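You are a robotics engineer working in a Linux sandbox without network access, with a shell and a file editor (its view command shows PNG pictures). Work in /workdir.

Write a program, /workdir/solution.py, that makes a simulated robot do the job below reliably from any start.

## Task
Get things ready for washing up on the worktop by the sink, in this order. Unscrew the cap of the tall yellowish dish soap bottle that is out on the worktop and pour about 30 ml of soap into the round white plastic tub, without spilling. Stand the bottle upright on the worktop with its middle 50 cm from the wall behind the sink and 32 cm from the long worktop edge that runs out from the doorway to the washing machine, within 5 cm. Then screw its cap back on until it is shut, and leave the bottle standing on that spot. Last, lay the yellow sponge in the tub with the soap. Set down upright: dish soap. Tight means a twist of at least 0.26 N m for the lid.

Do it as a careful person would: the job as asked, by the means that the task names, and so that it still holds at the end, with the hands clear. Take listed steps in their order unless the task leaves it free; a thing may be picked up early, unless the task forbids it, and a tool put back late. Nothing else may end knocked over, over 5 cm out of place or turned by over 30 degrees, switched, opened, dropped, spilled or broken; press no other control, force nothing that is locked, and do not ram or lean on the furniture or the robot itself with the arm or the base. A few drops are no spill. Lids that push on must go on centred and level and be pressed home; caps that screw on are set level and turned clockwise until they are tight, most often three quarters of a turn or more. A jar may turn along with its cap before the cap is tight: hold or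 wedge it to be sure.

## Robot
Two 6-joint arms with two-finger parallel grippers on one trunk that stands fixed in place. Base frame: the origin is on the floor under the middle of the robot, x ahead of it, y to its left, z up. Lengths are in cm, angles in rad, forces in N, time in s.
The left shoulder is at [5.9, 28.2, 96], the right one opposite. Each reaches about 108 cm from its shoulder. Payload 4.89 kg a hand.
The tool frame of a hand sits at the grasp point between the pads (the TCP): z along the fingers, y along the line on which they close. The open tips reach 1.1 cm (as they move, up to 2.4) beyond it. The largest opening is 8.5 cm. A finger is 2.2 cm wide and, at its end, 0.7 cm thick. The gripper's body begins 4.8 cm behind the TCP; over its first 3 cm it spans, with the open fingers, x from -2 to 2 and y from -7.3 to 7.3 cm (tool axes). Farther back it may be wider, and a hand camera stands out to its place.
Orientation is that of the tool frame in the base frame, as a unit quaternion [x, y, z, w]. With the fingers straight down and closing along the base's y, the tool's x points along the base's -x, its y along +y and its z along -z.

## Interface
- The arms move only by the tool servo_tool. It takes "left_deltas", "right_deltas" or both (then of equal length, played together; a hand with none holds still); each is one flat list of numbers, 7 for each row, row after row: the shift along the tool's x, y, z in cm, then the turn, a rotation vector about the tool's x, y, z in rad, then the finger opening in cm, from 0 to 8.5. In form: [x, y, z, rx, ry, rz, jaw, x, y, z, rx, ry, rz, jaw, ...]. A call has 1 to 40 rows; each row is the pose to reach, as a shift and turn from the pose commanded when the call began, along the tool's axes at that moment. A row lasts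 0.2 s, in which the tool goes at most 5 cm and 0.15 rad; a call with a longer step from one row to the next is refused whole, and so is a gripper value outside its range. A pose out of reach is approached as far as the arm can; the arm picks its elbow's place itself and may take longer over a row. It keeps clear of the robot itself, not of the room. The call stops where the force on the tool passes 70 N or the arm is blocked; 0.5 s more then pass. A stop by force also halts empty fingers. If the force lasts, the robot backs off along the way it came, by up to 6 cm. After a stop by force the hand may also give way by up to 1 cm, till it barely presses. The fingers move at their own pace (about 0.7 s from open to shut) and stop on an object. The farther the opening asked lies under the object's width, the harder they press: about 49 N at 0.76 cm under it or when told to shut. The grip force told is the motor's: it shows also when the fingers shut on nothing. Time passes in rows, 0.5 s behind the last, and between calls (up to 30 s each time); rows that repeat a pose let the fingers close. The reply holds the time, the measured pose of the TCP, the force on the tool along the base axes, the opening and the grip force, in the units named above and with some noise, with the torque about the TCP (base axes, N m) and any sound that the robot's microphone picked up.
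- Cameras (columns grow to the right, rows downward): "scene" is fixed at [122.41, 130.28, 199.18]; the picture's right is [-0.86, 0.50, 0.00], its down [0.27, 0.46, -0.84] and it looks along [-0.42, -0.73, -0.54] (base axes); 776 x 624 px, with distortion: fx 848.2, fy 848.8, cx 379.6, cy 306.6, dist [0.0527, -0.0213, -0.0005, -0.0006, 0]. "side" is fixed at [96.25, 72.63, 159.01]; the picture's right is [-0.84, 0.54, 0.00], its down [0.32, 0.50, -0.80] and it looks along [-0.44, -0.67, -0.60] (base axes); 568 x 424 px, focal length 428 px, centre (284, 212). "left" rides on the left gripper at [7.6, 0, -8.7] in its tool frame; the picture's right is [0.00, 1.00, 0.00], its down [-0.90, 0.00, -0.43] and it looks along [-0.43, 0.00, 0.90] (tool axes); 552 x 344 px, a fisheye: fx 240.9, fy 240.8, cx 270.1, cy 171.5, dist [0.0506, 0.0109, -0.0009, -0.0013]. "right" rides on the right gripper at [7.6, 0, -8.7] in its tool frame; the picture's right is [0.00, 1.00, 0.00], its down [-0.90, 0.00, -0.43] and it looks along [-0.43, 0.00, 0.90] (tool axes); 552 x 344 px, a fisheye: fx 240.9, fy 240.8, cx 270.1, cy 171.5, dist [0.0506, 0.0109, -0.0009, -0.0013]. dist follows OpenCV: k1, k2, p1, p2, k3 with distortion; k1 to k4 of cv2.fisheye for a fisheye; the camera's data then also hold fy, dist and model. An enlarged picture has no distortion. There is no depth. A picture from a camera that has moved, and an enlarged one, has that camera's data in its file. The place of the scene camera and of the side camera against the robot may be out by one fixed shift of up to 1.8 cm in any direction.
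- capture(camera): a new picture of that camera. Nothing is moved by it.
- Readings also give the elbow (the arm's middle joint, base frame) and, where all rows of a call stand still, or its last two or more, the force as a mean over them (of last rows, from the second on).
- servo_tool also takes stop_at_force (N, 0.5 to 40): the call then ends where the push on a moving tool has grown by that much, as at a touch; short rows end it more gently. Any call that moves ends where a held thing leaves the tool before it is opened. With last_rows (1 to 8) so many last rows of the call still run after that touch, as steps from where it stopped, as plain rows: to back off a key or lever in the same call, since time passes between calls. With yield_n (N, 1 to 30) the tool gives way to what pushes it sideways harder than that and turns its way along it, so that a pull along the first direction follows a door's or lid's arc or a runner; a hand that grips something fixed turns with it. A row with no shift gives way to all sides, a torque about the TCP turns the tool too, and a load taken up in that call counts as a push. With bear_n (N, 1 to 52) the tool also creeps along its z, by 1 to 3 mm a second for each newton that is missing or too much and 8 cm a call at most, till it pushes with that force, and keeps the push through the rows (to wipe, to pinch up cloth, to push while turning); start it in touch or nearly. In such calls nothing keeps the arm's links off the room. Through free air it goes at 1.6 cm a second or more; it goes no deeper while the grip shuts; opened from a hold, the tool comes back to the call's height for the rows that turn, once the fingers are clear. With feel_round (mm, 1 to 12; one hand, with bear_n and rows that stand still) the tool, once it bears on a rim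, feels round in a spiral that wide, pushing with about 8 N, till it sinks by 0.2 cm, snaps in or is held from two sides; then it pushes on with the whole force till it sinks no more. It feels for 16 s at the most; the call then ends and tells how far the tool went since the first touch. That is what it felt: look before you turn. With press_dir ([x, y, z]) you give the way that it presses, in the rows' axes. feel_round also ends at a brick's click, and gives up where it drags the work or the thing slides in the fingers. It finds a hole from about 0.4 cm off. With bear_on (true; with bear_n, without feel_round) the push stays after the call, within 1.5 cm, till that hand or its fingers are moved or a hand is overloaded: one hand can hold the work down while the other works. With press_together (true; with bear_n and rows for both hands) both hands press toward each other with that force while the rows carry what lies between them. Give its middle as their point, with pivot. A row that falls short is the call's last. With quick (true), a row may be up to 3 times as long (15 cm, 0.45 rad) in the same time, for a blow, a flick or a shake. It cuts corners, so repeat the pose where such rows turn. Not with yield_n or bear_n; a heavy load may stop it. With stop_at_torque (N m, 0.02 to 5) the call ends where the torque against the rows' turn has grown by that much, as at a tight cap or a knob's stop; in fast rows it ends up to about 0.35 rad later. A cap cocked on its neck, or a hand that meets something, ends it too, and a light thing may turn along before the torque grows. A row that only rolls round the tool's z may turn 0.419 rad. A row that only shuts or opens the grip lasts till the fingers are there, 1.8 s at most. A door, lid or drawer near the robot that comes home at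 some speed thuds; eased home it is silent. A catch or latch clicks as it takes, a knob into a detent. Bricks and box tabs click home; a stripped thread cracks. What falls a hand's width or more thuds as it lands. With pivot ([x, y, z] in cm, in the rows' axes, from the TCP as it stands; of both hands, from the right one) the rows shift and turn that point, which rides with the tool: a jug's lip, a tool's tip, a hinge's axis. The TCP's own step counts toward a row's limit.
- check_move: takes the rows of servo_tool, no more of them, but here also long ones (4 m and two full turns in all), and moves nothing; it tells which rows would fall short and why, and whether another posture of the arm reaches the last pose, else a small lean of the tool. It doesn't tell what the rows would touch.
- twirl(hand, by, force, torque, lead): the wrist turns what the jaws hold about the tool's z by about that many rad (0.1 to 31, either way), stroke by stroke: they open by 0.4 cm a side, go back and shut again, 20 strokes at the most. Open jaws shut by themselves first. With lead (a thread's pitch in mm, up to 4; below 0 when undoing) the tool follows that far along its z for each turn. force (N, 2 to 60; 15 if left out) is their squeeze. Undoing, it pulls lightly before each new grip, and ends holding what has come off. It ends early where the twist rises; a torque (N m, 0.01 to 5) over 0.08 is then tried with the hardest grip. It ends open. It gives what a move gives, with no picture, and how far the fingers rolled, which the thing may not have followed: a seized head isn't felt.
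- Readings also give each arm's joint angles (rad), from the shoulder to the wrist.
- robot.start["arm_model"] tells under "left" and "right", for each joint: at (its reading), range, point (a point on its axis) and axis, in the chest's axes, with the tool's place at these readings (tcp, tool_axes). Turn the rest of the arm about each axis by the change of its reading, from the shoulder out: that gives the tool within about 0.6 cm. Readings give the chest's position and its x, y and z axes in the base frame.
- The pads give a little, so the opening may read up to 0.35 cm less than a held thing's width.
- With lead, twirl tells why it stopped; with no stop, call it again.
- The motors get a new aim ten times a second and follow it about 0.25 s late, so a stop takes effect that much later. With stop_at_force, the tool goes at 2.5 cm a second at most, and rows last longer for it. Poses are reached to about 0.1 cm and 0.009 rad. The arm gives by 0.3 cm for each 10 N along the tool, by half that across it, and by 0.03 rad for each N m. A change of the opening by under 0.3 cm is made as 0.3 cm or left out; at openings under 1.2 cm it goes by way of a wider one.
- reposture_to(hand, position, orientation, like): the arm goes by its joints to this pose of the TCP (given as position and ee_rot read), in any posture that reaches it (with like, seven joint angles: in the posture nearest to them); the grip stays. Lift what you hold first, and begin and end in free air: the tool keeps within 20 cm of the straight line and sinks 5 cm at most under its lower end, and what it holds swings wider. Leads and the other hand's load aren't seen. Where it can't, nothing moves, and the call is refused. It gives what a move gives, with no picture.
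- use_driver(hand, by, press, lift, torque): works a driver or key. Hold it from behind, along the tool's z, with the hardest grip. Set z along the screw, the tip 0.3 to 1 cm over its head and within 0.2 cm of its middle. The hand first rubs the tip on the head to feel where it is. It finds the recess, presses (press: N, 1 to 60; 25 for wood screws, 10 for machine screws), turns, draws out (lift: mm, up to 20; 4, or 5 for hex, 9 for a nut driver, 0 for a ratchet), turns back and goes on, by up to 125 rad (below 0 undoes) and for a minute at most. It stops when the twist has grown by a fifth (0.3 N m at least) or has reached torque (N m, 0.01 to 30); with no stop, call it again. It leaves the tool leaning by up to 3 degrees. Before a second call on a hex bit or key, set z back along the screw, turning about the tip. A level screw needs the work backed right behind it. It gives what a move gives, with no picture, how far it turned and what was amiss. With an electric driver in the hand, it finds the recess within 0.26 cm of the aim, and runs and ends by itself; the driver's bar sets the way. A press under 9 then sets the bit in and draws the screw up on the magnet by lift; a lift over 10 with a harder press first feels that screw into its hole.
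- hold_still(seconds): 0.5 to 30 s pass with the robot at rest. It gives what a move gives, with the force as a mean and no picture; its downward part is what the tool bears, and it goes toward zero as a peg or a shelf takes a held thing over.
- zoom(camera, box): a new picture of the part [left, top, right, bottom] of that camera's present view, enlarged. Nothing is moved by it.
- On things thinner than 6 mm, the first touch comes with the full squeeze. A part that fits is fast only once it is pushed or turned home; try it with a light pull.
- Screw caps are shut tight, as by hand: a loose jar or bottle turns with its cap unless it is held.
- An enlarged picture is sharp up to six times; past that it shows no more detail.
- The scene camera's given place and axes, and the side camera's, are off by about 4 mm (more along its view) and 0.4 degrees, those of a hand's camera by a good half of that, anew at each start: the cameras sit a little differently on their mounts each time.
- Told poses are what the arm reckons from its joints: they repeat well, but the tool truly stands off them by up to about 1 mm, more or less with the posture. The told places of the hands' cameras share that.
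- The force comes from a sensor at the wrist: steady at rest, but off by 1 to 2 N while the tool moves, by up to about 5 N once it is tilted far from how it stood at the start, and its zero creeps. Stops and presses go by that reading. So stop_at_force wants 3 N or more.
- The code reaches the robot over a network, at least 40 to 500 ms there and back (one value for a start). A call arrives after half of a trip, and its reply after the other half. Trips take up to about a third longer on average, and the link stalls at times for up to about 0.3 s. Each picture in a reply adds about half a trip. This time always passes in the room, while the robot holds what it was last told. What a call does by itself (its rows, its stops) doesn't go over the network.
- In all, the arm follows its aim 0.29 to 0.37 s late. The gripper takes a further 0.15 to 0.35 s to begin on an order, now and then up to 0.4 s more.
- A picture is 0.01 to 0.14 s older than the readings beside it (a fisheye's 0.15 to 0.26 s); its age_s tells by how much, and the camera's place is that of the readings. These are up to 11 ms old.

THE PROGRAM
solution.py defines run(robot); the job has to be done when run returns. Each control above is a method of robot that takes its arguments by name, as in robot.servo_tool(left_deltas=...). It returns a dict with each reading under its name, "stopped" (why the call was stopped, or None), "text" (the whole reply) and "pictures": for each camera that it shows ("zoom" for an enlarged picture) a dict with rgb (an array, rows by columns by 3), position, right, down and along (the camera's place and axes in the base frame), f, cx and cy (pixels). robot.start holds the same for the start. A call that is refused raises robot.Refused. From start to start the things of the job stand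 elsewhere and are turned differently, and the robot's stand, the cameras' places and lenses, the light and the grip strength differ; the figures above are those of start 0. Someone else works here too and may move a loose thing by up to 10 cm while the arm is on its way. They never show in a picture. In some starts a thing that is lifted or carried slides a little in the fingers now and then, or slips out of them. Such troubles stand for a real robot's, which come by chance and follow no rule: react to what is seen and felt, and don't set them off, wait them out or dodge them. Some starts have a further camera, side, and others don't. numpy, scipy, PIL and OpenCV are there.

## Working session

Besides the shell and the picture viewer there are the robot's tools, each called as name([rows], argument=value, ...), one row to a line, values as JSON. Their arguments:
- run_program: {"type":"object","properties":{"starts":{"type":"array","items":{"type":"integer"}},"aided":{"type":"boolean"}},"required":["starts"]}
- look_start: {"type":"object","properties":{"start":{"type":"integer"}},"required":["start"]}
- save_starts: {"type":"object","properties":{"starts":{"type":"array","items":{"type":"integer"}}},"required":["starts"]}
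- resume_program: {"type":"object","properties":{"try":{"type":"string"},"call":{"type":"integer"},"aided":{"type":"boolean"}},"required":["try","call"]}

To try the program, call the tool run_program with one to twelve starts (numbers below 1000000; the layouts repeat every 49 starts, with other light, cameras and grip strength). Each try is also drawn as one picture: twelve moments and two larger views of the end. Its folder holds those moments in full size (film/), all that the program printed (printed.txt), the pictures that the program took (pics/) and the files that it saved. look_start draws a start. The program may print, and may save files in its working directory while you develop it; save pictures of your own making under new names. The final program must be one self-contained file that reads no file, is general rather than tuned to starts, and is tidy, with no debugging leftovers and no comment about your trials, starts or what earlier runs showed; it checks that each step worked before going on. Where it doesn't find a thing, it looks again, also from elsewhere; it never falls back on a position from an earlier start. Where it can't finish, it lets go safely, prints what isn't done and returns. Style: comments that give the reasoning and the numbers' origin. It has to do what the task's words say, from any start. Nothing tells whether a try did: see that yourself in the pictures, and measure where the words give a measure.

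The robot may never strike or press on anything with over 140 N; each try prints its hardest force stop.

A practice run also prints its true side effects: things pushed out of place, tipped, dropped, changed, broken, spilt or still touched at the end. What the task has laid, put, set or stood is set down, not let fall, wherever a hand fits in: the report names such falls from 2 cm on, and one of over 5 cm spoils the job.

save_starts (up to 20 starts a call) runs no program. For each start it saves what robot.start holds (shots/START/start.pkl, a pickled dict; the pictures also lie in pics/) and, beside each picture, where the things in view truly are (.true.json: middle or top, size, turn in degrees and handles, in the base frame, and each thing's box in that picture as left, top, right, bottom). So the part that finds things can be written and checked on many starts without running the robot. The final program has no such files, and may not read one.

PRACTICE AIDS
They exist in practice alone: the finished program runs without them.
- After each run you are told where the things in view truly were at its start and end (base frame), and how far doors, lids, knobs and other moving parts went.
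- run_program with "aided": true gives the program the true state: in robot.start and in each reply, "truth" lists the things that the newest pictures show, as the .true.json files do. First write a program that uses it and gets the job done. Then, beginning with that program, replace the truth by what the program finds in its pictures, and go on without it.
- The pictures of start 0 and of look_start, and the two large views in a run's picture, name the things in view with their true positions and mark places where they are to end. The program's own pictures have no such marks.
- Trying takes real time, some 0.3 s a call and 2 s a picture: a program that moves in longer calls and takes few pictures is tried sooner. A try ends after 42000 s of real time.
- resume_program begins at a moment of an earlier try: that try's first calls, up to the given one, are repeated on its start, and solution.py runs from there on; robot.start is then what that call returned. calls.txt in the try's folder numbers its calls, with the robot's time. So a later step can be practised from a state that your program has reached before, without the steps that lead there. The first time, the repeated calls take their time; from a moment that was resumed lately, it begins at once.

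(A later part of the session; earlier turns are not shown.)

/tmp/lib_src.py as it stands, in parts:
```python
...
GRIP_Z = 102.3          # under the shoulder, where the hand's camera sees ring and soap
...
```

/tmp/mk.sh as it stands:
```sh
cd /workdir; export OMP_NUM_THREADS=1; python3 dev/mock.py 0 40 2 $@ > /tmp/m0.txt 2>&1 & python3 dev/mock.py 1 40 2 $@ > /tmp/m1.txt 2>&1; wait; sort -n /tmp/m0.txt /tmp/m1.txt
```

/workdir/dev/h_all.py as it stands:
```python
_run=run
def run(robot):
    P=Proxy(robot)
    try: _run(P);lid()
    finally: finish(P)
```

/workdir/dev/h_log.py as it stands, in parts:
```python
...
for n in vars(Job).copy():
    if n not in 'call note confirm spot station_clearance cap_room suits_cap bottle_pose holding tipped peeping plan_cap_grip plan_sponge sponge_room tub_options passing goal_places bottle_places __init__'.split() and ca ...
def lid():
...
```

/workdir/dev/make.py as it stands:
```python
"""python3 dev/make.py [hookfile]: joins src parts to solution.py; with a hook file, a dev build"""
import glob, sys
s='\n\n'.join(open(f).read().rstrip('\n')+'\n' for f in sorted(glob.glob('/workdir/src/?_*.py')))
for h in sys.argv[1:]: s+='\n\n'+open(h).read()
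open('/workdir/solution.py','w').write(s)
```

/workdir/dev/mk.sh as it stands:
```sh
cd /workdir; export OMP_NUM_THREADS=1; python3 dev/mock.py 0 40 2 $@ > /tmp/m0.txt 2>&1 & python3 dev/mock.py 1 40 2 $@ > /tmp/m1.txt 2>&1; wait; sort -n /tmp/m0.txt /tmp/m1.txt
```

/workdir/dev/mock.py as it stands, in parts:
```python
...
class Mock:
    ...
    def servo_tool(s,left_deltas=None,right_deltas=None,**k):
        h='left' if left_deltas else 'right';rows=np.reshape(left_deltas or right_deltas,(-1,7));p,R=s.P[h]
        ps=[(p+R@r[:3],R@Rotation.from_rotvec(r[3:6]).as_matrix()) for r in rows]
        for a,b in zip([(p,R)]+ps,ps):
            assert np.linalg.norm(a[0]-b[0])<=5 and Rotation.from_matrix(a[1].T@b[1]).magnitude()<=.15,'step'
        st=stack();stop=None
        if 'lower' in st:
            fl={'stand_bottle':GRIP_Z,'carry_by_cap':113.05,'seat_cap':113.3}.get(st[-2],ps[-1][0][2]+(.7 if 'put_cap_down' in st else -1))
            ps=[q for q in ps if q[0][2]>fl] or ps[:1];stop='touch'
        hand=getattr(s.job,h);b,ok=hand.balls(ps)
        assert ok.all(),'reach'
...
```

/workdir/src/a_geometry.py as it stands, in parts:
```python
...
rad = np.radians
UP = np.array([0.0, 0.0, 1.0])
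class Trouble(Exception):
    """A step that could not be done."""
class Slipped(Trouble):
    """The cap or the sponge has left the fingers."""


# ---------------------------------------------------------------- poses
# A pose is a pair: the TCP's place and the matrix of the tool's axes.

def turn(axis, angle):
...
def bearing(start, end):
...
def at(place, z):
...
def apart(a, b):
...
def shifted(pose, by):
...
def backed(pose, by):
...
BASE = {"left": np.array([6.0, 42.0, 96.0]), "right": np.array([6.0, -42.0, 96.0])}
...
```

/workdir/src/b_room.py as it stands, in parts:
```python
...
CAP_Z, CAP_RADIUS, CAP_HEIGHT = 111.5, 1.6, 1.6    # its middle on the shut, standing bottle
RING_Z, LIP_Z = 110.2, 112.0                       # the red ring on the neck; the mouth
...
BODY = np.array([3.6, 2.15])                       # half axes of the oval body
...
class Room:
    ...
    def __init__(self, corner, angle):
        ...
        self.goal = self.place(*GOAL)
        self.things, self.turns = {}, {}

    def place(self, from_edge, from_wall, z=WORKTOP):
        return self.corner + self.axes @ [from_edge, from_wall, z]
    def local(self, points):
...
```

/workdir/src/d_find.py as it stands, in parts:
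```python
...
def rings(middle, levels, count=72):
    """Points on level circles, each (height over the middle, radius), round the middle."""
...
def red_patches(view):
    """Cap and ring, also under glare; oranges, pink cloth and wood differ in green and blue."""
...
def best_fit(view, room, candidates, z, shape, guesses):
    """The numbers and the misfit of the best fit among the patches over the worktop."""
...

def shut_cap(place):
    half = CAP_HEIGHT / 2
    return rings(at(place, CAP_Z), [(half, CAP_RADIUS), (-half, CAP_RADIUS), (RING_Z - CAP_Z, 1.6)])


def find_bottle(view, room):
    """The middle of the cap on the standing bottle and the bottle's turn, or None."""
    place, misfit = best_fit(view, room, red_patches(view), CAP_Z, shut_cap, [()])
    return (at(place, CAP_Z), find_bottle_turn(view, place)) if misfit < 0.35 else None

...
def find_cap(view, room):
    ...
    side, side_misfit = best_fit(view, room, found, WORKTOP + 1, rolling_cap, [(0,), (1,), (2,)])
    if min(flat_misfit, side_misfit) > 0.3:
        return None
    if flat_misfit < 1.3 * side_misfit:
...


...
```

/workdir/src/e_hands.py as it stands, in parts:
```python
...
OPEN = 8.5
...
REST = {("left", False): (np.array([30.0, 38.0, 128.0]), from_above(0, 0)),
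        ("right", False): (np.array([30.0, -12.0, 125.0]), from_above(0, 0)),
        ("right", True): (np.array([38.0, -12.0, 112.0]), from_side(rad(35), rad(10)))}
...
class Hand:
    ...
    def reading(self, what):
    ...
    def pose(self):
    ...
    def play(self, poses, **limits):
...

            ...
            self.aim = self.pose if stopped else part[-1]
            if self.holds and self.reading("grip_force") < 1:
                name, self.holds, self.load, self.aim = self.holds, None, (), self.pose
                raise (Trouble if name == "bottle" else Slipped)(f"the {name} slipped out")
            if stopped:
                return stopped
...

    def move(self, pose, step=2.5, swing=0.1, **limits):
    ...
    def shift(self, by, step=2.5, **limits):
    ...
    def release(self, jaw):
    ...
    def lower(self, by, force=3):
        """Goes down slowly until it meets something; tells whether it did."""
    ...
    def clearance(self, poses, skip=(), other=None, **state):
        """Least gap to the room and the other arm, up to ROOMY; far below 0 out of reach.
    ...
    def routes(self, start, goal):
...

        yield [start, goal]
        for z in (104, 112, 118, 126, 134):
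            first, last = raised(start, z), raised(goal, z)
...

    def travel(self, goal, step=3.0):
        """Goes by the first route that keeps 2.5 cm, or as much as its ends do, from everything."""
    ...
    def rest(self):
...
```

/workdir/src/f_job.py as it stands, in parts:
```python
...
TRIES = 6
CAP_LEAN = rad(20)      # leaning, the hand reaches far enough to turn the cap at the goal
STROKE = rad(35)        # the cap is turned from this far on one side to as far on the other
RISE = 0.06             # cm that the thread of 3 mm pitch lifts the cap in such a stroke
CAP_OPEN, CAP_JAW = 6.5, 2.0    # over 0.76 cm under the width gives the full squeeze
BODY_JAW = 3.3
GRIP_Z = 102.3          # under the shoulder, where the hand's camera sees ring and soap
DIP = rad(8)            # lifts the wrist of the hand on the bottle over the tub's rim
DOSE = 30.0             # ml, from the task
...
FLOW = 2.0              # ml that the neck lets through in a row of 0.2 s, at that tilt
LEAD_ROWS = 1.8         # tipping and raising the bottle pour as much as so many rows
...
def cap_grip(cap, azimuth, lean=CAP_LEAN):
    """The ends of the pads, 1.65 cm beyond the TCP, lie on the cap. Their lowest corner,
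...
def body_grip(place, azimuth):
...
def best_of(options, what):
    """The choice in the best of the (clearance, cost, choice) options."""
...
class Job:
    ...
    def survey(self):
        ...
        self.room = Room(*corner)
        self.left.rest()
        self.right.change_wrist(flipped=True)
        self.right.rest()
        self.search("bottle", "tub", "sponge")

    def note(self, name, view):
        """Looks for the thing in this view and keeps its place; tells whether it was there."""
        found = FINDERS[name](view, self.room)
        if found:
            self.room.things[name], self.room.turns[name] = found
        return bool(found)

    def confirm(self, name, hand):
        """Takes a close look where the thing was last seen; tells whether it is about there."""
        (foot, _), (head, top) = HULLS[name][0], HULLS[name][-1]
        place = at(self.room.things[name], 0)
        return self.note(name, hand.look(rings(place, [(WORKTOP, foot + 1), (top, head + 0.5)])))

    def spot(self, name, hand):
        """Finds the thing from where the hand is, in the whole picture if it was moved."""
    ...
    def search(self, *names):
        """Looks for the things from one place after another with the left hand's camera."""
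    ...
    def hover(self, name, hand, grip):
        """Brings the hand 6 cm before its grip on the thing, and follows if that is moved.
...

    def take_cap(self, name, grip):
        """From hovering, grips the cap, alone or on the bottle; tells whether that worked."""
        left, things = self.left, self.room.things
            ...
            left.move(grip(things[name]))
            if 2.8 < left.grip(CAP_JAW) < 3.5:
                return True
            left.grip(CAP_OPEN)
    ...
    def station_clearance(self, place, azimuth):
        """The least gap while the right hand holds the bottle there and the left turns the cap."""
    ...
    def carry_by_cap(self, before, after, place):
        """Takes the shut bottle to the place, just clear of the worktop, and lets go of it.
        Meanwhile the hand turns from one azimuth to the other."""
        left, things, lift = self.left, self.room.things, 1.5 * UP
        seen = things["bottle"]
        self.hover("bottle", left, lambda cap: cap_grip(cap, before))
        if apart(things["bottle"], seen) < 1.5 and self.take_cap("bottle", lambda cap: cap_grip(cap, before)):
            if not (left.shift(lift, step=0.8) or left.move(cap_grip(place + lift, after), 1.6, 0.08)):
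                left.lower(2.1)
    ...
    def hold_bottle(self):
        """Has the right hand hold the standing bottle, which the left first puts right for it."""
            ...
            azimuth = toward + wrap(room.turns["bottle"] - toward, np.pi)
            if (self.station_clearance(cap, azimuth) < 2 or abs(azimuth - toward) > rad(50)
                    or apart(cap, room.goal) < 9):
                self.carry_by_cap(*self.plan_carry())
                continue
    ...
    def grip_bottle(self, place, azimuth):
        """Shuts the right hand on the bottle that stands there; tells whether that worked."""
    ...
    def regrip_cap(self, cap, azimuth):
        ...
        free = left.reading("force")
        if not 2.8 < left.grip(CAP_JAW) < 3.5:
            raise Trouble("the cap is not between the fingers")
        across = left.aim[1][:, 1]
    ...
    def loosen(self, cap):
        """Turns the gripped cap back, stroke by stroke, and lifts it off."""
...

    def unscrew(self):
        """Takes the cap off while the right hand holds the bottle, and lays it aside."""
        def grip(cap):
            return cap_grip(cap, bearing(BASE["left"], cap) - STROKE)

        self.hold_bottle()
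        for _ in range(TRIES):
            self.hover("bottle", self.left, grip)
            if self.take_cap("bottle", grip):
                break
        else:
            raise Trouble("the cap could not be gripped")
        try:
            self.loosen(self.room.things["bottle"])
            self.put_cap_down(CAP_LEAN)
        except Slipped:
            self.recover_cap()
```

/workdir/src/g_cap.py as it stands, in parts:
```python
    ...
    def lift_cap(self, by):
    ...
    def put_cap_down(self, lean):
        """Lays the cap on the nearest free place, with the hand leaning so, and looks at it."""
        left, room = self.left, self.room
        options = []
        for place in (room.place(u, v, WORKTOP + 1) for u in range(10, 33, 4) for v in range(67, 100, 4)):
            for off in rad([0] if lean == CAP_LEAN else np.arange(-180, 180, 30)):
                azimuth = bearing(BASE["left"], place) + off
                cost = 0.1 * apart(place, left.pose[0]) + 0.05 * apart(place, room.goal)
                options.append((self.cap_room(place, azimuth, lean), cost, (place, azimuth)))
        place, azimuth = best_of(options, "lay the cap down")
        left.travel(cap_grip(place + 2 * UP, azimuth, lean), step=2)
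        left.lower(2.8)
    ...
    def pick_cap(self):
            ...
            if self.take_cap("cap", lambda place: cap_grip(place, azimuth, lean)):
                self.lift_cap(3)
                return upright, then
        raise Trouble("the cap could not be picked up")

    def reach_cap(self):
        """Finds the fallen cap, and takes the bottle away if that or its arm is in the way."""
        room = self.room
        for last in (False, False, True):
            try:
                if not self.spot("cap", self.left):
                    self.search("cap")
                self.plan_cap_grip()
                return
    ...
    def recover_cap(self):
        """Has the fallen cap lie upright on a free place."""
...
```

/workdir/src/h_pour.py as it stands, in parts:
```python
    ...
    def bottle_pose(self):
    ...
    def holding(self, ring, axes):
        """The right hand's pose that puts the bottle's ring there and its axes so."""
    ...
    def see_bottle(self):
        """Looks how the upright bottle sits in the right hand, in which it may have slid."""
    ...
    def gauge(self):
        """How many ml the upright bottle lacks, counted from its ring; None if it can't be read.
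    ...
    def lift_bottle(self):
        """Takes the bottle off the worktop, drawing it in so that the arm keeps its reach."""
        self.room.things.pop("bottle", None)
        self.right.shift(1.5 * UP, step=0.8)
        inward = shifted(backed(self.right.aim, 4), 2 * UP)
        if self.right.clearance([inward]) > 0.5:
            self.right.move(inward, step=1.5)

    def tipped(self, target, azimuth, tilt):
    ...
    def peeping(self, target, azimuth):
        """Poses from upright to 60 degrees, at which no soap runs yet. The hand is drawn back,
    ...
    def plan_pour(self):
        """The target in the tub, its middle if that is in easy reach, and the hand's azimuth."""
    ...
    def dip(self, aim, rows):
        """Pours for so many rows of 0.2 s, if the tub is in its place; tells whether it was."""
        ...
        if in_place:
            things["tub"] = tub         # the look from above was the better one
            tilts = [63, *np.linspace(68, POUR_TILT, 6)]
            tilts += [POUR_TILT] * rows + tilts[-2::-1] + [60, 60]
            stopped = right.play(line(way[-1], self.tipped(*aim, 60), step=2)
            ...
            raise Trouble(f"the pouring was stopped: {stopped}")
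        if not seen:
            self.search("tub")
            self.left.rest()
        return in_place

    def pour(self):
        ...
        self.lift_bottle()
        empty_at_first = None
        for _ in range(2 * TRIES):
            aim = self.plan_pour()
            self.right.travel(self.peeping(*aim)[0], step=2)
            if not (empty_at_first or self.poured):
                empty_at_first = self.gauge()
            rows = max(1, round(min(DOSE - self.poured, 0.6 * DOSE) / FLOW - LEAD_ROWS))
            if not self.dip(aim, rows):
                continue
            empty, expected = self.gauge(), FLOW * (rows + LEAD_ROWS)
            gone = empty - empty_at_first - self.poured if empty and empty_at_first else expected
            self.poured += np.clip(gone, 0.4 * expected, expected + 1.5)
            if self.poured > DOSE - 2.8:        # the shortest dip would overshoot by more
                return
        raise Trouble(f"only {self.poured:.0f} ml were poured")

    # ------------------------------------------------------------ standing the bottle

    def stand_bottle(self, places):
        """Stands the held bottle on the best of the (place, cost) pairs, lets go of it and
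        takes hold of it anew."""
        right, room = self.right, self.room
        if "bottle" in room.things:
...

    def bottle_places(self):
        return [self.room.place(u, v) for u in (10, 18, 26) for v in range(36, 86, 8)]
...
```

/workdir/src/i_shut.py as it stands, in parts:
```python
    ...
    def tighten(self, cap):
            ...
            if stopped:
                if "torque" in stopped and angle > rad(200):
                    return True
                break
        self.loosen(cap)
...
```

```bash
cd /workdir && cp -r src /tmp/src_ctx5 && python3 - <<'E'
def sub(f,a,b):
    s=open('src/'+f).read();assert s.count(a)==1,(f,a,s.count(a));open('src/'+f,'w').write(s.replace(a,b))
sub('a_geometry.py','''    """The cap or the sponge has left the fingers."""
''','''    """The cap or the sponge has left the fingers."""


class BottleSlipped(Trouble):
    """The open bottle has left the fingers."""
''')
sub('b_room.py','''        self.things, self.turns = {}, {}
''','''        self.things, self.turns = {}, {}
        self.shut = True        # whether the cap is screwed on
''')
sub('d_find.py','''def shut_cap(place):
    half = CAP_HEIGHT / 2
    return rings(at(place, CAP_Z), [(half, CAP_RADIUS), (-half, CAP_RADIUS), (RING_Z - CAP_Z, 1.6)])


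def find_bottle(view, room):
    """The middle of the cap on the standing bottle and the bottle's turn, or None."""
    place, misfit = best_fit(view, room, red_patches(view), CAP_Z, shut_cap, [()])
    return''','''def bare_ring(place):
    return rings(at(place, RING_Z), [(0, CAP_RADIUS)])


def capped_ring(place):
    ends = [(CAP_HEIGHT / 2, CAP_RADIUS), (-CAP_HEIGHT / 2, CAP_RADIUS)]
    return np.vstack([rings(at(place, CAP_Z), ends), bare_ring(place)])


def find_bottle(view, room):
    """The cap's place on the standing bottle and the bottle's turn, or None."""
    shapes = [capped_ring] if room.shut else [capped_ring, bare_ring]
    place, misfit = min((best_fit(view, room, red_patches(view), CAP_Z, shape, [()])
                         for shape in shapes), key=lambda fit: fit[1])
    return''')
sub('d_find.py','''    if min(flat_misfit, side_misfit) > 0.3:
''','''    # A shaded fold of the pink cloth is as red, so the fit has to be good to about a pixel.
    if min(flat_misfit, side_misfit) > 0.15 + 40 / view.focal[0]:
''')
sub('e_hands.py','''            if self.holds and self.reading("grip_force") < 1:
                name, self.holds, self.load, self.aim = self.holds, None, (), self.pose
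                raise (Trouble if name == "bottle" else Slipped)(f"the {name} slipped out")
''','''            if self.holds and (self.reading("grip_force") < 1 or "left the tool" in str(stopped)):
                name, self.holds, self.load, self.aim = self.holds, None, (), self.pose
                raise (BottleSlipped if name == "bottle" else Slipped)(f"the {name} slipped out")
''')
sub('e_hands.py','''        yield [start, goal]
''','''        low, high = sorted((start, goal), key=lambda pose: pose[0][2])
        if self.holds == "cap" and high[0][2] - low[0][2] > 10:
            # A cap that falls from high up bounces far, so it is high only beside the bottle.
            for place in sorted(rings(high[0], [(0, 10), (0, 14)], 16),
                                key=lambda place: apart(place, low[0]) + 2 * apart(place, high[0])):
                if apart(place, low[0]) < apart(low[0], high[0]):
                    route = [low, (at(place, low[0][2]), high[1]), (place, high[1]), high]
                    yield route if low is start else route[::-1]
        yield [start, goal]
''')
sub('f_job.py','''CAP_OPEN, CAP_JAW = 6.5, 2.0    # over 0.76 cm under the width gives the full squeeze
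''','''CAP_OPEN, CAP_JAW = 6.5, 2.0    # over 0.76 cm under the width gives the full squeeze
CAP_WIDTH, NECK_WIDTH = 3.15, 2.5       # as the fingers read them
''')
sub('f_job.py','''    def take_cap(self, name, grip):
        """From hovering, grips the cap, alone or on the bottle; tells whether that worked."""''','''    def take_cap(self, name, grip, width=CAP_WIDTH):
        """From hovering, grips the cap or the bottle's top; tells whether that worked."""''')
sub('f_job.py','''            if 2.8 < left.grip(CAP_JAW) < 3.5:
                return True''','''            if abs(left.grip(CAP_JAW) - width) < 0.33:
                return True''')
sub('f_job.py','''        if not 2.8 < left.grip(CAP_JAW) < 3.5:
            raise''','''        if abs(left.grip(CAP_JAW) - CAP_WIDTH) > 0.33:
            raise''')
sub('f_job.py','''        """Takes the shut bottle to the place, just clear of the worktop, and lets go of it.
        Meanwhile the hand turns from one azimuth to the other."""
        left, things, lift = self.left, self.room.things, 1.5 * UP
        seen = things["bottle"]
        self.hover("bottle", left, lambda cap: cap_grip(cap, before))
        if apart(things["bottle"], seen) < 1.5 and self.take_cap("bottle", lambda cap: cap_grip(cap, before)):
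''','''        """Takes the bottle by its top to the place, just clear of the worktop, and lets go of it.
        Meanwhile the hand turns from one azimuth to the other."""
        def grip(cap):
            return cap_grip(cap, before)

        left, things, lift = self.left, self.room.things, 1.5 * UP
        seen, width = things["bottle"], CAP_WIDTH if self.room.shut else NECK_WIDTH
        self.hover("bottle", left, grip)
        if apart(things["bottle"], seen) < 1.5 and self.take_cap("bottle", grip, width):
''')
sub('f_job.py','''            if (self.station_clearance(cap, azimuth) < 2 or abs(azimuth - toward) > rad(50)
                    or apart(cap, room.goal) < 9):
''','''            # An open bottle is taken where it stands if that can be done at all.
            gap = self.station_clearance(cap, azimuth)
            if (gap < 0.3 or abs(azimuth - toward) > rad(50)
                    or room.shut and (gap < 2 or apart(cap, room.goal) < 9)):
''')
sub('f_job.py','''                    self.lift_cap(3)
                    return
''','''                    self.room.shut = False
                    self.lift_cap(3)
                    return
''')
sub('f_job.py','''    def unscrew(self):
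        """Takes the cap off while the right hand holds the bottle, and lays it aside."""
        def grip(cap):
            return cap_grip(cap, bearing(BASE["left"], cap) - STROKE)

        self.hold_bottle()
        for _ in range(TRIES):
            self.hover("bottle", self.left, grip)
            if self.take_cap("bottle", grip):
                break
        else:
            raise Trouble("the cap could not be gripped")
        try:
            self.loosen(self.room.things["bottle"])
            self.put_cap_down(CAP_LEAN)
        except Slipped:
            self.recover_cap()
''','''    def take_cap_off(self):
        """Takes the cap off the held bottle and lays it aside; tells whether it was there."""
        def grip(cap):
            return cap_grip(cap, bearing(BASE["left"], cap) - STROKE)

        self.hover("bottle", self.left, grip)
        if not self.take_cap("bottle", grip):
            return False
        self.loosen(self.room.things["bottle"])
        self.put_cap_down(CAP_LEAN)
        return True

    def unscrew(self):
        self.hold_bottle()
        try:
            if not any(self.take_cap_off() for _ in range(TRIES)):
                raise Trouble("the cap could not be gripped")
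        except Slipped:
            self.recover_cap()
''')
sub('g_cap.py','''                cost = 0.1 * apart(place, left.pose[0]) + 0.05 * apart(place, room.goal)
''','''                cost = (0.1 * apart(place, left.pose[0]) + 0.05 * apart(place, room.goal)
                        - 0.05 * room.local(place)[0])
''')
sub('g_cap.py','''        room = self.room
        for _ in range(TRIES):
            with suppress(Slipped):
                self.left.grip(CAP_OPEN)
                self.reach_cap()
''','''        left, room = self.left, self.room
        for _ in range(TRIES):
            with suppress(Slipped):
                left.grip(CAP_OPEN)
                # Lost over the bottle and not seen on the worktop, it may sit on the neck.
                if apart(left.pose[0], room.things["bottle"]) < 3 and not self.spot("cap", left):
                    self.take_cap_off()
                self.reach_cap()
''')
sub('h_pour.py','''        """Takes the bottle off the worktop, drawing it in so that the arm keeps its reach."""
        self.room.things.pop("bottle", None)
        self.right.shift(1.5 * UP, step=0.8)
        inward = shifted(backed(self.right.aim, 4), 2 * UP)
        if self.right.clearance([inward]) > 0.5:
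            self.right.move(inward, step=1.5)
''','''        """Takes the bottle up, if it stands, drawing it in so that the arm keeps its reach."""
        self.left.rest()
        if self.room.things.pop("bottle", None) is not None:
            self.right.shift(1.5 * UP, step=0.8)
            inward = shifted(backed(self.right.aim, 4), 2 * UP)
            if self.right.clearance([inward]) > 0.5:
                self.right.move(inward, step=1.5)

    def recover_bottle(self):
        """Takes hold anew of the bottle that has slipped out, if it has come to stand."""
        right = self.right
        self.room.things["bottle"] = at(self.bottle_pose()[0], CAP_Z)
        right.grip(OPEN)
        for by in (12, 8, 5):       # it may stand between the fingers, so these go straight back
            if right.clearance([backed(right.aim, by)], ["bottle"]) > 0:
                right.move(backed(right.aim, by), step=1.5)
                break
        right.rest()
        self.hold_bottle()
''')
sub('h_pour.py','''        if not seen:
            self.search("tub")
            self.left.rest()
''','''        if not seen:
            self.search("tub")
''')
sub('h_pour.py','''        self.left.rest()
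        self.lift_bottle()
        empty_at_first = None
        for _ in range(2 * TRIES):
            aim = self.plan_pour()
            self.right.travel(self.peeping(*aim)[0], step=2)
            if not (empty_at_first or self.poured):
                empty_at_first = self.gauge()
            rows = max(1, round(min(DOSE - self.poured, 0.6 * DOSE) / FLOW - LEAD_ROWS))
            if not self.dip(aim, rows):
                continue
            empty, expected = self.gauge(), FLOW * (rows + LEAD_ROWS)
            gone = empty - empty_at_first - self.poured if empty and empty_at_first else expected
            self.poured += np.clip(gone, 0.4 * expected, expected + 1.5)
            if self.poured > DOSE - 2.8:        # the shortest dip would overshoot by more
                return
''','''        empty_at_first = None
        for _ in range(2 * TRIES):
            try:
                self.lift_bottle()
                aim = self.plan_pour()
                self.right.travel(self.peeping(*aim)[0], step=2)
                if not (empty_at_first or self.poured):
                    empty_at_first = self.gauge()
                before = self.poured
                rows = max(1, round(min(DOSE - before, 0.6 * DOSE) / FLOW - LEAD_ROWS))
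                if self.dip(aim, rows):
                    expected = FLOW * (rows + LEAD_ROWS)
                    self.poured += expected
                    empty = self.gauge()
                    if empty and empty_at_first:
                        self.poured = np.clip(empty - empty_at_first, before + 0.4 * expected,
                                              self.poured + 1.5)
            except BottleSlipped:
                self.recover_bottle()
            if self.poured > DOSE - 2.8:        # the shortest dip would overshoot by more
                return
''')
s=open('src/h_pour.py').read()
a=s.index('    def stand_bottle(self, places):');b=s.index('    def bottle_places(self):')
s=s[:a]+'''    def plan_stand(self, places):
        """The best of the (place, cost) pairs for standing the bottle, and the hand's azimuth."""
        options = []
        for place, cost in places:
            beside = self.room.clearance(np.r_[at(place, 95), BODY[0]])
            for off in rad(np.arange(-40, 21, 10)):
                azimuth = bearing(BASE["right"], place) + off
                options.append((min(2 * beside, self.station_clearance(place, azimuth)),
                                cost + 0.5 * abs(off + rad(10)), (place, azimuth)))
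        return best_of(options, "stand the bottle")

    def set_down(self, place, azimuth):
        """Lowers the held bottle there; tells whether it met the worktop and nothing else."""
        def over(height):
            return self.holding(at(place, RING_Z + height), turn(UP, azimuth))

        right = self.right
        right.travel(over(3), step=2)
        self.see_bottle()
        right.move(over(2.5))
        if right.lower(3.5) and abs(self.bottle_pose()[0][2] - RING_Z) < 1:
            return True
        right.move(over(3))
        return False

    def stand_bottle(self, places):
        """Stands the held bottle on one of the places, lets go of it and takes hold of it anew."""
        right, room = self.right, self.room
        for _ in range(TRIES):
            try:
                self.lift_bottle()
                place, azimuth = self.plan_stand(places)
                if self.set_down(place, azimuth):
                    break
                self.search(*room.things)       # something has come to lie there
            except BottleSlipped:
                self.recover_bottle()
        else:
            raise Trouble("the bottle could not be stood down")
        room.things["bottle"] = at(place, CAP_Z)
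        right.release(OPEN)
        right.move(body_grip(place, azimuth))
        if not self.grip_bottle(place, azimuth):
            raise Trouble("the bottle does not stand between the fingers")

'''+s[b:]
open('src/h_pour.py','w').write(s)
sub('i_shut.py','''                if "torque" in stopped and angle > rad(200):
                    return True''','''                if "torque" in stopped and angle > rad(200):
                    self.room.shut = True
                    return True''')
E
grep -n "def rest" -A3 src/e_hands.py; sed -i 's/ plan_sponge sponge_room/ plan_sponge sponge_room/' dev/h_log.py; bash dev/mk.sh | cut -c1-200 | head -50
```

```text
140:    def rest(self):
141-        self.travel(REST[self.name, self.flipped])
142-
143-    def change_wrist(self, flipped):
0  [ 48. -35.] b [21. 67.] t [16.  38.6] 1 -0.9 ['stand_at_goal', 'stand_bottle', 'set_down', 'lower'] 239 3.2 Trouble('the bottle could not be stood down')['stand_at_goal', 'w', 'stand_bottle']
1  [ 48. -45.] b [21. 77.] t [19.9 33.6] 1 -0.9 ['stand_at_goal', 'stand_bottle', 'set_down', 'lower'] 234 5.2 Trouble('the bottle could not be stood down')['stand_at_goal', 'w', 'stand_bottle']
2  [ 53. -45.] b [ 7.3 68.2] t [31.7 32.8] 1 -0.9 ['stand_at_goal', 'stand_bottle', 'set_down', 'lower'] 239 2.8 Trouble('the bottle could not be stood down')['stand_at_goal', 'w', 'stand_bottle']
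3  [ 48. -35.] b [21. 67.] t [11.8 35.5] 1 -0.9 ['stand_at_goal', 'stand_bottle', 'set_down', 'lower'] 233 5.2 Trouble('the bottle could not be stood down')['stand_at_goal', 'w', 'stand_bottle']
4  [ 53. -45.] b [21. 77.] t [17.9 53.8] 1 -0.9 ['stand_at_goal', 'stand_bottle', 'set_down', 'lower'] 238 2.7 Trouble('the bottle could not be stood down')['stand_at_goal', 'w', 'stand_bottle']
5  [ 43. -45.] b [25.3 77.7] t [24.3 35.5] 1 -0.9 ['stand_at_goal', 'stand_bottle', 'set_down', 'lower'] 232 3.2 Trouble('the bottle could not be stood down')['stand_at_goal', 'w', 'stand_bottle']
6  [ 48. -45.] b [ 4.4 66.5] t [11.9 46.7] 0 -0.9 ['stand_at_goal', 'stand_bottle', 'set_down', 'lower'] 215 2.4 Trouble('the bottle could not be stood down')['stand_at_goal', 'w', 'stand_bottle']
7  [ 43. -40.] b [26.4 70.7] t [11.4 40.7] 1 -0.9 ['stand_at_goal', 'stand_bottle', 'set_down', 'lower'] 236 3.4 Trouble('the bottle could not be stood down')['stand_at_goal', 'w', 'stand_bottle']
8  [ 53. -45.] b [21. 77.] t [ 6.7 40.7] 1 -0.9 ['stand_at_goal', 'stand_bottle', 'set_down', 'lower'] 247 3.1 Trouble('the bottle could not be stood down')['stand_at_goal', 'w', 'stand_bottle']
9  [ 43. -40.] b [23.3 69.8] t [15.9 32.6] 0 -0.9 ['stand_at_goal', 'stand_bottle', 'set_down', 'lower'] 214 2.7 Trouble('the bottle could not be stood down')['stand_at_goal', 'w', 'stand_bottle']
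10  [ 48. -40.] b [21. 72.] t [37.1 30. ] 1 -0.9 ['stand_at_goal', 'stand_bottle', 'set_down', 'lower'] 231 3.3 Trouble('the bottle could not be stood down')['stand_at_goal', 'w', 'stand_bottle']
11  [ 48. -35.] b [21. 67.] t [46.1 44.9] 1 -0.9 ['stand_at_goal', 'stand_bottle', 'set_down', 'lower'] 226 3.4 Trouble('the bottle could not be stood down')['stand_at_goal', 'w', 'stand_bottle']
12  [ 48. -35.] b [21. 72.] t [18.3 38.9] 1 -0.9 ['stand_at_goal', 'stand_bottle', 'set_down', 'lower'] 234 3.4 Trouble('the bottle could not be stood down')['stand_at_goal', 'w', 'stand_bottle']
13  [ 53. -45.] b [15. 82.] t [11.5 53.7] 1 -0.9 ['stand_at_goal', 'stand_bottle', 'set_down', 'lower'] 244 3.6 Trouble('the bottle could not be stood down')['stand_at_goal', 'w', 'stand_bottle']
14  [ 48. -45.] b [18.  73.7] t [32.1 35.8] 1 -0.9 ['stand_at_goal', 'stand_bottle', 'set_down', 'lower'] 237 2.9 Trouble('the bottle could not be stood down')['stand_at_goal', 'w', 'stand_bottle']
15  [ 43. -40.] b [ 8.1 81.5] t [34.2 30.6] 0 -0.9 ['stand_at_goal', 'stand_bottle', 'set_down', 'lower'] 213 2.8 Trouble('the bottle could not be stood down')['stand_at_goal', 'w', 'stand_bottle']
16  [ 53. -35.] b [15. 72.] t [ 7.5 43.3] 1 -0.9 ['stand_at_goal', 'stand_bottle', 'set_down', 'lower'] 237 4.0 Trouble('the bottle could not be stood down')['stand_at_goal', 'w', 'stand_bottle']
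17  [ 43. -40.] b [27.9 72.1] t [ 6.5 35.1] 1 -0.9 ['stand_at_goal', 'stand_bottle', 'set_down', 'lower'] 240 3.5 Trouble('the bottle could not be stood down')['stand_at_goal', 'w', 'stand_bottle']
18  [ 48. -45.] b [ 6.2 80. ] t [15.1 43.4] 0 -0.9 ['stand_at_goal', 'stand_bottle', 'set_down', 'lower'] 219 2.8 Trouble('the bottle could not be stood down')['stand_at_goal', 'w', 'stand_bottle']
19  [ 48. -45.] b [21. 77.] t [12.2 52.5] 1 -0.9 ['stand_at_goal', 'stand_bottle', 'set_down', 'lower'] 237 3.1 Trouble('the bottle could not be stood down')['stand_at_goal', 'w', 'stand_bottle']
20  [ 48. -35.] b [ 9. 77.] t [39.7 30. ] 1 -0.9 ['stand_at_goal', 'stand_bottle', 'set_down', 'lower'] 232 3.5 Trouble('the bottle could not be stood down')['stand_at_goal', 'w', 'stand_bottle']
21  [ 48. -45.] b [22.5 78.2] t [33.  36.8] 1 -0.9 ['stand_at_goal', 'stand_bottle', 'set_down', 'lower'] 236 3.0 Trouble('the bottle could not be stood down')['stand_at_goal', 'w', 'stand_bottle']
22  [ 48. -40.] b [12.6 71.2] t [37.9 35.5] 1 -0.9 ['stand_at_goal', 'stand_bottle', 'set_down', 'lower'] 229 3.5 Trouble('the bottle could not be stood down')['stand_at_goal', 'w', 'stand_bottle']
23  [ 38. -50.] b [25.  79.4] t [47.2 27.1] 1 -0.9 ['stand_at_goal', 'stand_bottle', 'set_down', 'lower'] 240 3.7 Trouble('the bottle could not be stood down')['stand_at_goal', 'w', 'stand_bottle']
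24  [ 43. -55.] b [19.6 91.9] t [ 6.7 48.4] 1 -0.9 ['stand_at_goal', 'stand_bottle', 'set_down', 'lower'] 249 3.0 Trouble('the bottle could not be stood down')['stand_at_goal', 'w', 'stand_bottle']
25  [ 53. -40.] b [15. 77.] t [34.7 36.3] 1 -0.9 ['stand_at_goal', 'stand_bottle', 'set_down', 'lower'] 236 3.7 Trouble('the bottle could not be stood down')['stand_at_goal', 'w', 'stand_bottle']
26  [ 53. -40.] b [ 5.3 67. ] t [18.6 45.1] 0 -0.9 ['stand_at_goal', 'stand_bottle', 'set_down', 'lower'] 215 2.3 Trouble('the bottle could not be stood down')['stand_at_goal', 'w', 'stand_bottle']
27  [ 48. -35.] b [ 9. 77.] t [ 6.6 52.5] 1 -0.9 ['stand_at_goal', 'stand_bottle', 'set_down', 'lower'] 236 3.2 Trouble('the bottle could not be stood down')['stand_at_goal', 'w', 'stand_bottle']
28  [ 48. -40.] b [21. 72.] t [18.8 37.4] 1 -0.9 ['stand_at_goal', 'stand_bottle', 'set_down', 'lower'] 235 2.9 Trouble('the bottle could not be stood down')['stand_at_goal', 'w', 'stand_bottle']
29  [ 53. -40.] b [19.6 71.8] t [10.9 44. ] 1 -0.9 ['stand_at_goal', 'stand_bottle', 'set_down', 'lower'] 241 3.1 Trouble('the bottle could not be stood down')['stand_at_goal', 'w', 'stand_bottle']
30  [ 53. -45.] b [15. 82.] t [17.9 38.6] 1 -0.9 ['stand_at_goal', 'stand_bottle', 'set_down', 'lower'] 246 2.9 Trouble('the bottle could not be stood down')['stand_at_goal', 'w', 'stand_bottle']
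31  [ 53. -35.] b [ 9. 77.] t [11.6 33.3] 1 -0.9 ['stand_at_goal', 'stand_bottle', 'set_down', 'lower'] 242 3.1 Trouble('the bottle could not be stood down')['stand_at_goal', 'w', 'stand_bottle']
32  [ 48. -40.] b [21. 72.] t [12.2 41.8] 1 -0.9 ['stand_at_goal', 'stand_bottle', 'set_down', 'lower'] 238 2.9 Trouble('the bottle could not be stood down')['stand_at_goal', 'w', 'stand_bottle']
33  [ 48. -40.] b [ 9. 82.] t [15.2 33.5] 1 -0.9 ['stand_at_goal', 'stand_bottle', 'set_down', 'lower'] 235 3.1 Trouble('the bottle could not be stood down')['stand_at_goal', 'w', 'stand_bottle']
34  [ 48. -35.] b [ 9. 77.] t [18.2 34.7] 1 -0.9 ['stand_at_goal', 'stand_bottle', 'set_down', 'lower'] 233 3.1 Trouble('the bottle could not be stood down')['stand_at_goal', 'w', 'stand_bottle']
35  [ 48. -45.] b [15.1 82.6] t [11.1 45.5] 1 -0.9 ['stand_at_goal', 'stand_bottle', 'set_down', 'lower'] 244 3.0 Trouble('the bottle could not be stood down')['stand_at_goal', 'w', 'stand_bottle']
36  [ 43. -40.] b [19.9 70.9] t [17.9 52.4] 0 -0.9 ['stand_at_goal', 'stand_bottle', 'set_down', 'lower'] 212 2.8 Trouble('the bottle could not be stood down')['stand_at_goal', 'w', 'stand_bottle']
37  [ 48. -45.] b [25.8 65.4] t [17.4 45.7] 1 -0.9 ['stand_at_goal', 'stand_bottle', 'set_down', 'lower'] 241 2.9 Trouble('the bottle could not be stood down')['stand_at_goal', 'w', 'stand_bottle']
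38  [ 48. -35.] b [ 5.  70.2] t [10.  46.8] 1 -0.9 ['stand_at_goal', 'stand_bottle', 'set_down', 'lower'] 233 3.2 Trouble('the bottle could not be stood down')['stand_at_goal', 'w', 'stand_bottle']
39  [ 43. -40.] b [18.4 66.7] t [11.5 36.7] 1 -0.9 ['stand_at_goal', 'stand_bottle', 'set_down', 'lower'] 232 5.1 Trouble('the bottle could not be stood down')['stand_at_goal', 'w', 'stand_bottle']
```

```bash
cd /workdir && python3 - <<'E'
def sub(f,a,b):
    s=open(f).read();assert s.count(a)==1,(f,a,s.count(a));open(f,'w').write(s.replace(a,b))
sub('dev/mock.py',"{'stand_bottle':GRIP_Z","{'set_down':GRIP_Z")
sub('src/e_hands.py','''        self.travel(REST[self.name, self.flipped])
''','''        pose = REST[self.name, self.flipped]
        if np.linalg.norm(self.pose[0] - pose[0]) > 1:
            self.travel(pose)
''')
sub('src/h_pour.py','''            things["tub"] = tub         # the look from above was the better one
''','''            things["tub"] = tub         # the look from above was the better one
            self.poured += FLOW * (rows + LEAD_ROWS)
''')
sub('src/h_pour.py','''                    expected = FLOW * (rows + LEAD_ROWS)
                    self.poured += expected
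                    empty = self.gauge()
                    if empty and empty_at_first:
                        self.poured = np.clip(empty - empty_at_first, before + 0.4 * expected,
                                              self.poured + 1.5)
''','''                    empty, least = self.gauge(), before + 0.4 * (self.poured - before)
                    if empty and empty_at_first:
                        self.poured = np.clip(empty - empty_at_first, least, self.poured + 1.5)
''')
E
bash dev/mk.sh > /tmp/mk.txt; grep -cE "Trouble|Error" /tmp/mk.txt; cut -c1-150 /tmp/mk.txt | head -40
```

```text
0
0  [ 48. -35.] b [32. 50.] t [16.  38.6] 1 -0.0 ['lay_sponge', 'pick_sponge'] 322 2.5 
1  [ 48. -45.] b [32. 50.] t [19.9 33.6] 1 -0.0 ['lay_sponge', 'pick_sponge'] 312 2.8 
2  [ 53. -45.] b [32. 50.] t [31.7 32.8] 1 -0.0 ['lay_sponge', 'pick_sponge'] 316 2.1 
3  [ 48. -35.] b [32. 50.] t [11.8 35.5] 1 -0.0 ['lay_sponge', 'pick_sponge'] 316 2.5 
4  [ 53. -45.] b [32. 50.] t [17.9 53.8] 1 -0.0 ['lay_sponge', 'pick_sponge'] 317 2.3 
5  [ 43. -45.] b [32. 50.] t [24.3 35.5] 1 -0.0 ['lay_sponge', 'pick_sponge'] 312 2.4 
6  [ 48. -45.] b [32. 50.] t [11.9 46.7] 0 -0.0 ['lay_sponge', 'pick_sponge'] 292 1.8 
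7  [ 43. -40.] b [32. 50.] t [11.4 40.7] 1 -0.0 ['lay_sponge', 'pick_sponge'] 318 2.9 
8  [ 53. -45.] b [32. 50.] t [ 6.7 40.7] 1 -0.0 ['lay_sponge', 'pick_sponge'] 325 2.3 
9  [ 43. -40.] b [32. 50.] t [15.9 32.6] 0 -0.0 ['lay_sponge', 'pick_sponge'] 295 2.0 
10  [ 48. -40.] b [32. 50.] t [37.1 30. ] 1 -0.0 ['lay_sponge', 'pick_sponge'] 314 2.2 
11  [ 48. -35.] b [32. 50.] t [46.1 44.9] 1 -0.0 ['lay_sponge', 'pick_sponge'] 314 3.9 
12  [ 48. -35.] b [32. 50.] t [18.3 38.9] 1 -0.0 ['lay_sponge', 'pick_sponge'] 318 2.6 
13  [ 53. -45.] b [32. 50.] t [11.5 53.7] 1 -0.0 ['lay_sponge', 'pick_sponge'] 324 3.8 
14  [ 48. -45.] b [32. 50.] t [32.1 35.8] 1 -0.0 ['lay_sponge', 'pick_sponge'] 316 2.2 
15  [ 43. -40.] b [32. 50.] t [34.2 30.6] 0 -0.0 ['lay_sponge', 'pick_sponge'] 300 3.3 
16  [ 53. -35.] b [32. 50.] t [ 7.5 43.3] 1 -0.0 ['lay_sponge', 'pick_sponge'] 318 2.8 
17  [ 43. -40.] b [32. 50.] t [ 6.5 35.1] 1 -0.0 ['lay_sponge', 'pick_sponge'] 320 4.7 
18  [ 48. -45.] b [32. 50.] t [15.1 43.4] 0 -0.0 ['lay_sponge', 'pick_sponge'] 298 1.9 
19  [ 48. -45.] b [32. 50.] t [12.2 52.5] 1 -0.0 ['lay_sponge', 'pick_sponge'] 315 3.3 
20  [ 48. -35.] b [32. 50.] t [39.7 30. ] 1 -0.0 ['lay_sponge', 'pick_sponge'] 321 2.3 
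21  [ 48. -45.] b [32. 50.] t [33.  36.8] 1 -0.0 ['lay_sponge', 'pick_sponge'] 320 2.9 
22  [ 48. -40.] b [32. 50.] t [37.9 35.5] 1 -0.0 ['lay_sponge', 'pick_sponge'] 314 2.3 
23  [ 38. -50.] b [32. 50.] t [47.2 27.1] 1 -0.3 ['lay_sponge', 'settle_sponge', 'lower'] 326 3.5 
24  [ 43. -55.] b [32. 50.] t [ 6.7 48.4] 1 -0.0 ['lay_sponge', 'pick_sponge'] 322 2.4 
25  [ 53. -40.] b [32. 50.] t [34.7 36.3] 1 -0.0 ['lay_sponge', 'pick_sponge'] 320 2.9 
26  [ 53. -40.] b [32. 50.] t [18.6 45.1] 0 -0.0 ['lay_sponge', 'pick_sponge'] 293 1.9 
27  [ 48. -35.] b [32. 50.] t [ 6.6 52.5] 1 -0.0 ['lay_sponge', 'pick_sponge'] 322 3.6 
28  [ 48. -40.] b [32. 50.] t [18.8 37.4] 1 -0.0 ['lay_sponge', 'pick_sponge'] 316 2.4 
29  [ 53. -40.] b [32. 50.] t [10.9 44. ] 1 -0.0 ['lay_sponge', 'pick_sponge'] 320 3.5 
30  [ 53. -45.] b [32. 50.] t [17.9 38.6] 1 -0.0 ['lay_sponge', 'pick_sponge'] 326 2.3 
31  [ 53. -35.] b [32. 50.] t [11.6 33.3] 1 -0.0 ['lay_sponge', 'pick_sponge'] 324 3.8 
32  [ 48. -40.] b [32. 50.] t [12.2 41.8] 1 -0.0 ['lay_sponge', 'pick_sponge'] 319 2.5 
33  [ 48. -40.] b [32. 50.] t [15.2 33.5] 1 -0.0 ['lay_sponge', 'pick_sponge'] 319 2.5 
34  [ 48. -35.] b [32. 50.] t [18.2 34.7] 1 -0.0 ['lay_sponge', 'pick_sponge'] 319 2.5 
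35  [ 48. -45.] b [32. 50.] t [11.1 45.5] 1 -0.0 ['lay_sponge', 'pick_sponge'] 325 2.3 
36  [ 43. -40.] b [32. 50.] t [17.9 52.4] 0 -0.0 ['lay_sponge', 'pick_sponge'] 295 2.1 
37  [ 48. -45.] b [32. 50.] t [17.4 45.7] 1 -0.0 ['lay_sponge', 'pick_sponge'] 317 2.3 
38  [ 48. -35.] b [32. 50.] t [10.  46.8] 1 -0.0 ['lay_sponge', 'pick_sponge'] 317 2.6 
39  [ 43. -40.] b [32. 50.] t [11.5 36.7] 1 -0.0 ['lay_sponge', 'pick_sponge'] 313 3.6 
```

```bash
cd /workdir && python3 dev/make.py dev/h_log.py dev/h_all.py && python3 -c "import ast;ast.parse(open('solution.py').read())"
```

```text
(no output)
```

run_program(starts=[110,118,106,6], aided=true)

```text
start 110: the program ran to its end; ended at 389 s after 178 calls; force stops 0; side effects: none; picture: runs/028_start110/film.png
truly, at the start (base frame, cm): dish soap middle [70.9, 41.3, 101.0], turned 175.0 degrees; food tub middle [66.3, 3.9, 93.5], turned -85.0 degrees; sink side worktop top [74.0, 6.0, 90.0], turned 180.0 degrees; sponge middle [65.0, -23.5, 93.0]; lid middle [70.9, 41.3, 111.5], turned 175.0 degrees
truly, at the end (base frame, cm): dish soap middle [79.4, 15.0, 101.0], turned -163.0 degrees; food tub middle [66.4, 4.4, 93.5], turned -86.0 degrees; sink side worktop top [74.0, 6.0, 90.0], turned 180.0 degrees; sponge middle [66.4, 4.4, 92.6]; cleaning cloth middle [63.3, -21.9, 90.7], its own corners [[73.4, -10.6, 90.4], [70.8, -16.3, 90.8], [61.4, -32.4, 90.2], [71.6, -31.3, 90.3]], 60% lying open
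truly, parts that move: coffee mill crank turns from 0 (shut) to 360 (open) degrees: -0 at the start, -0 to -0 on the way, -0 at the end; citrus press lever turns from 0 (shut) to 76 (open) degrees: -0 at the start, -0 to -0 on the way, -0 at the end; coffee mill drawer slides from 0 (shut) to 75 (open) mm: -0 at the start, -0 to -0 on the way, -0 at the end; spray trigger turns from 0 (shut) to 20 (open) degrees: -0 at the start, -0 to -0 on the way, -0 at the end
Done, with 29 ml poured.

start 118: the program ran to its end; ended at 383 s after 172 calls; force stops 0; side effects: none; picture: runs/028_start118/film.png
truly, at the start (base frame, cm): dish soap middle [68.4, 47.9, 101.0], turned 83.0 degrees; food tub middle [87.7, -5.0, 93.5], turned 119.0 degrees; sink side worktop top [74.0, 6.0, 90.0], turned 180.0 degrees; sponge middle [65.0, -23.5, 93.0]; lid middle [68.4, 47.9, 111.5], turned 83.0 degrees
truly, at the end (base frame, cm): dish soap middle [79.5, 15.5, 101.0], turned 25.0 degrees; food tub middle [87.3, -4.7, 93.5], turned 122.0 degrees; sink side worktop top [74.0, 6.0, 90.0], turned 180.0 degrees; sponge middle [87.3, -4.7, 93.1]; cleaning cloth middle [63.7, -22.1, 90.7], its own corners [[73.5, -10.7, 90.4], [71.3, -16.5, 90.8], [61.8, -32.4, 90.2], [72.1, -31.5, 90.3]], 61% lying open
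truly, parts that move: coffee mill crank turns from 0 (shut) to 360 (open) degrees: -0 at the start, -0 to -0 on the way, -0 at the end; coffee mill drawer slides from 0 (shut) to 75 (open) mm: -0 at the start, -0 to -0 on the way, -0 at the end; citrus press lever turns from 0 (shut) to 76 (open) degrees: -0 at the start, -0 to -0 on the way, -0 at the end; bread grater crank turns from 0 (shut) to 360 (open) degrees: -0 at the start, -0 to -0 on the way, -0 at the end; spray trigger turns from 0 (shut) to 20 (open) degrees: -0 at the start, -0 to -0 on the way, -0 at the end
Done, with 29 ml poured.

start 106: the program ran to its end; ended at 411 s after 170 calls; force stops 0; side effects: none; picture: runs/028_start106/film.png
truly, at the start (base frame, cm): dish soap middle [74.2, 36.8, 101.0], turned 110.0 degrees; food tub middle [59.7, -4.3, 93.5], turned 155.0 degrees; sink side worktop top [79.0, -4.0, 90.0], turned 180.0 degrees; sponge middle [70.0, -33.5, 93.0]
truly, at the end (base frame, cm): dish soap middle [84.8, 5.6, 101.0], turned 29.0 degrees; food tub middle [59.7, -4.0, 93.5], turned 157.0 degrees; sink side worktop top [79.0, -4.0, 90.0], turned 180.0 degrees; sponge middle [59.7, -4.0, 92.6]; cleaning cloth middle [68.5, -32.0, 90.7], its own corners [[78.4, -20.6, 90.4], [76.0, -26.3, 90.8], [66.6, -42.4, 90.2], [76.8, -41.4, 90.3]], 60% lying open
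truly, parts that move: coffee mill crank turns from 0 (shut) to 360 (open) degrees: -0 at the start, -0 to -0 on the way, -0 at the end; coffee mill drawer slides from 0 (shut) to 75 (open) mm: -0 at the start, -0 to -0 on the way, -0 at the end; citrus press lever turns from 0 (shut) to 76 (open) degrees: -0 at the start, -0 to -0 on the way, -0 at the end; spray trigger turns from 0 (shut) to 20 (open) degrees: -0 at the start, -0 to -0 on the way, -0 at the end
Done, with 32 ml poured.

start 6: the program ran to its end; ended at 350 s after 155 calls; force stops 0; side effects: none; picture: runs/028_start6/film.png
truly, at the start (base frame, cm): dish soap middle [52.4, 21.5, 101.0], turned -100.0 degrees; food tub middle [59.9, 1.7, 93.5], turned 148.0 degrees; sink side worktop top [74.0, -4.0, 90.0], turned 180.0 degrees; sponge middle [65.0, -33.5, 93.0]; lid middle [52.4, 21.5, 111.5], turned -100.0 degrees; cleaning cloth middle [63.5, -31.9, 90.7], its own corners [[73.4, -20.7, 90.4], [71.1, -26.3, 90.8], [61.7, -42.4, 90.2], [71.9, -41.3, 90.3]], 60% lying open
truly, at the end (base frame, cm): dish soap middle [80.1, 4.9, 101.0], turned -150.0 degrees; food tub middle [59.8, 1.9, 93.5], turned 147.0 degrees; sink side worktop top [74.0, -4.0, 90.0], turned 180.0 degrees; sponge middle [59.8, 1.9, 92.7]; cleaning cloth middle [63.5, -31.9, 90.7], its own corners [[73.4, -20.6, 90.4], [71.0, -26.2, 90.8], [61.7, -42.4, 90.2], [71.9, -41.3, 90.3]], 60% lying open
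truly, parts that move: coffee mill drawer slides from 0 (shut) to 75 (open) mm: -0 at the start, -0 to -0 on the way, -0 at the end; coffee mill crank turns from 0 (shut) to 360 (open) degrees: -0 at the start, -0 to -0 on the way, -0 at the end; citrus press lever turns from 0 (shut) to 76 (open) degrees: -0 at the start, -0 to -0 on the way, -0 at the end; spray trigger turns from 0 (shut) to 20 (open) degrees: -0 at the start, -0 to -0 on the way, -0 at the end
Done, with 29 ml poured.
```

```bash
cd /workdir; python3 dev/summ.py 028; for s in 110 106 6; do echo == $s; grep -n -B3 -A26 "left the tool" runs/028_start$s/log.txt | cut -c1-230; done
```

```text
== 028_start106 ml [0.0, 16.6, 36.0] seat tries 1 carries 1 NF [] None [] tight ['True'] settle ['True']
== 028_start110 ml [0.0, 15.7, 28.6] seat tries 2 carries 1 NF [] None [] tight ['True'] settle ['True']
== 028_start118 ml [0.0, 17.8, 28.6] seat tries 1 carries 1 NF [('167', 'bottle')] None [] tight ['True'] settle ['True']
== 028_start6 ml [0.0, 15.7, 29.0] seat tries 1 carries 0 NF [] None [] tight ['True'] settle ['True']
== 110
== 106
== 6
```

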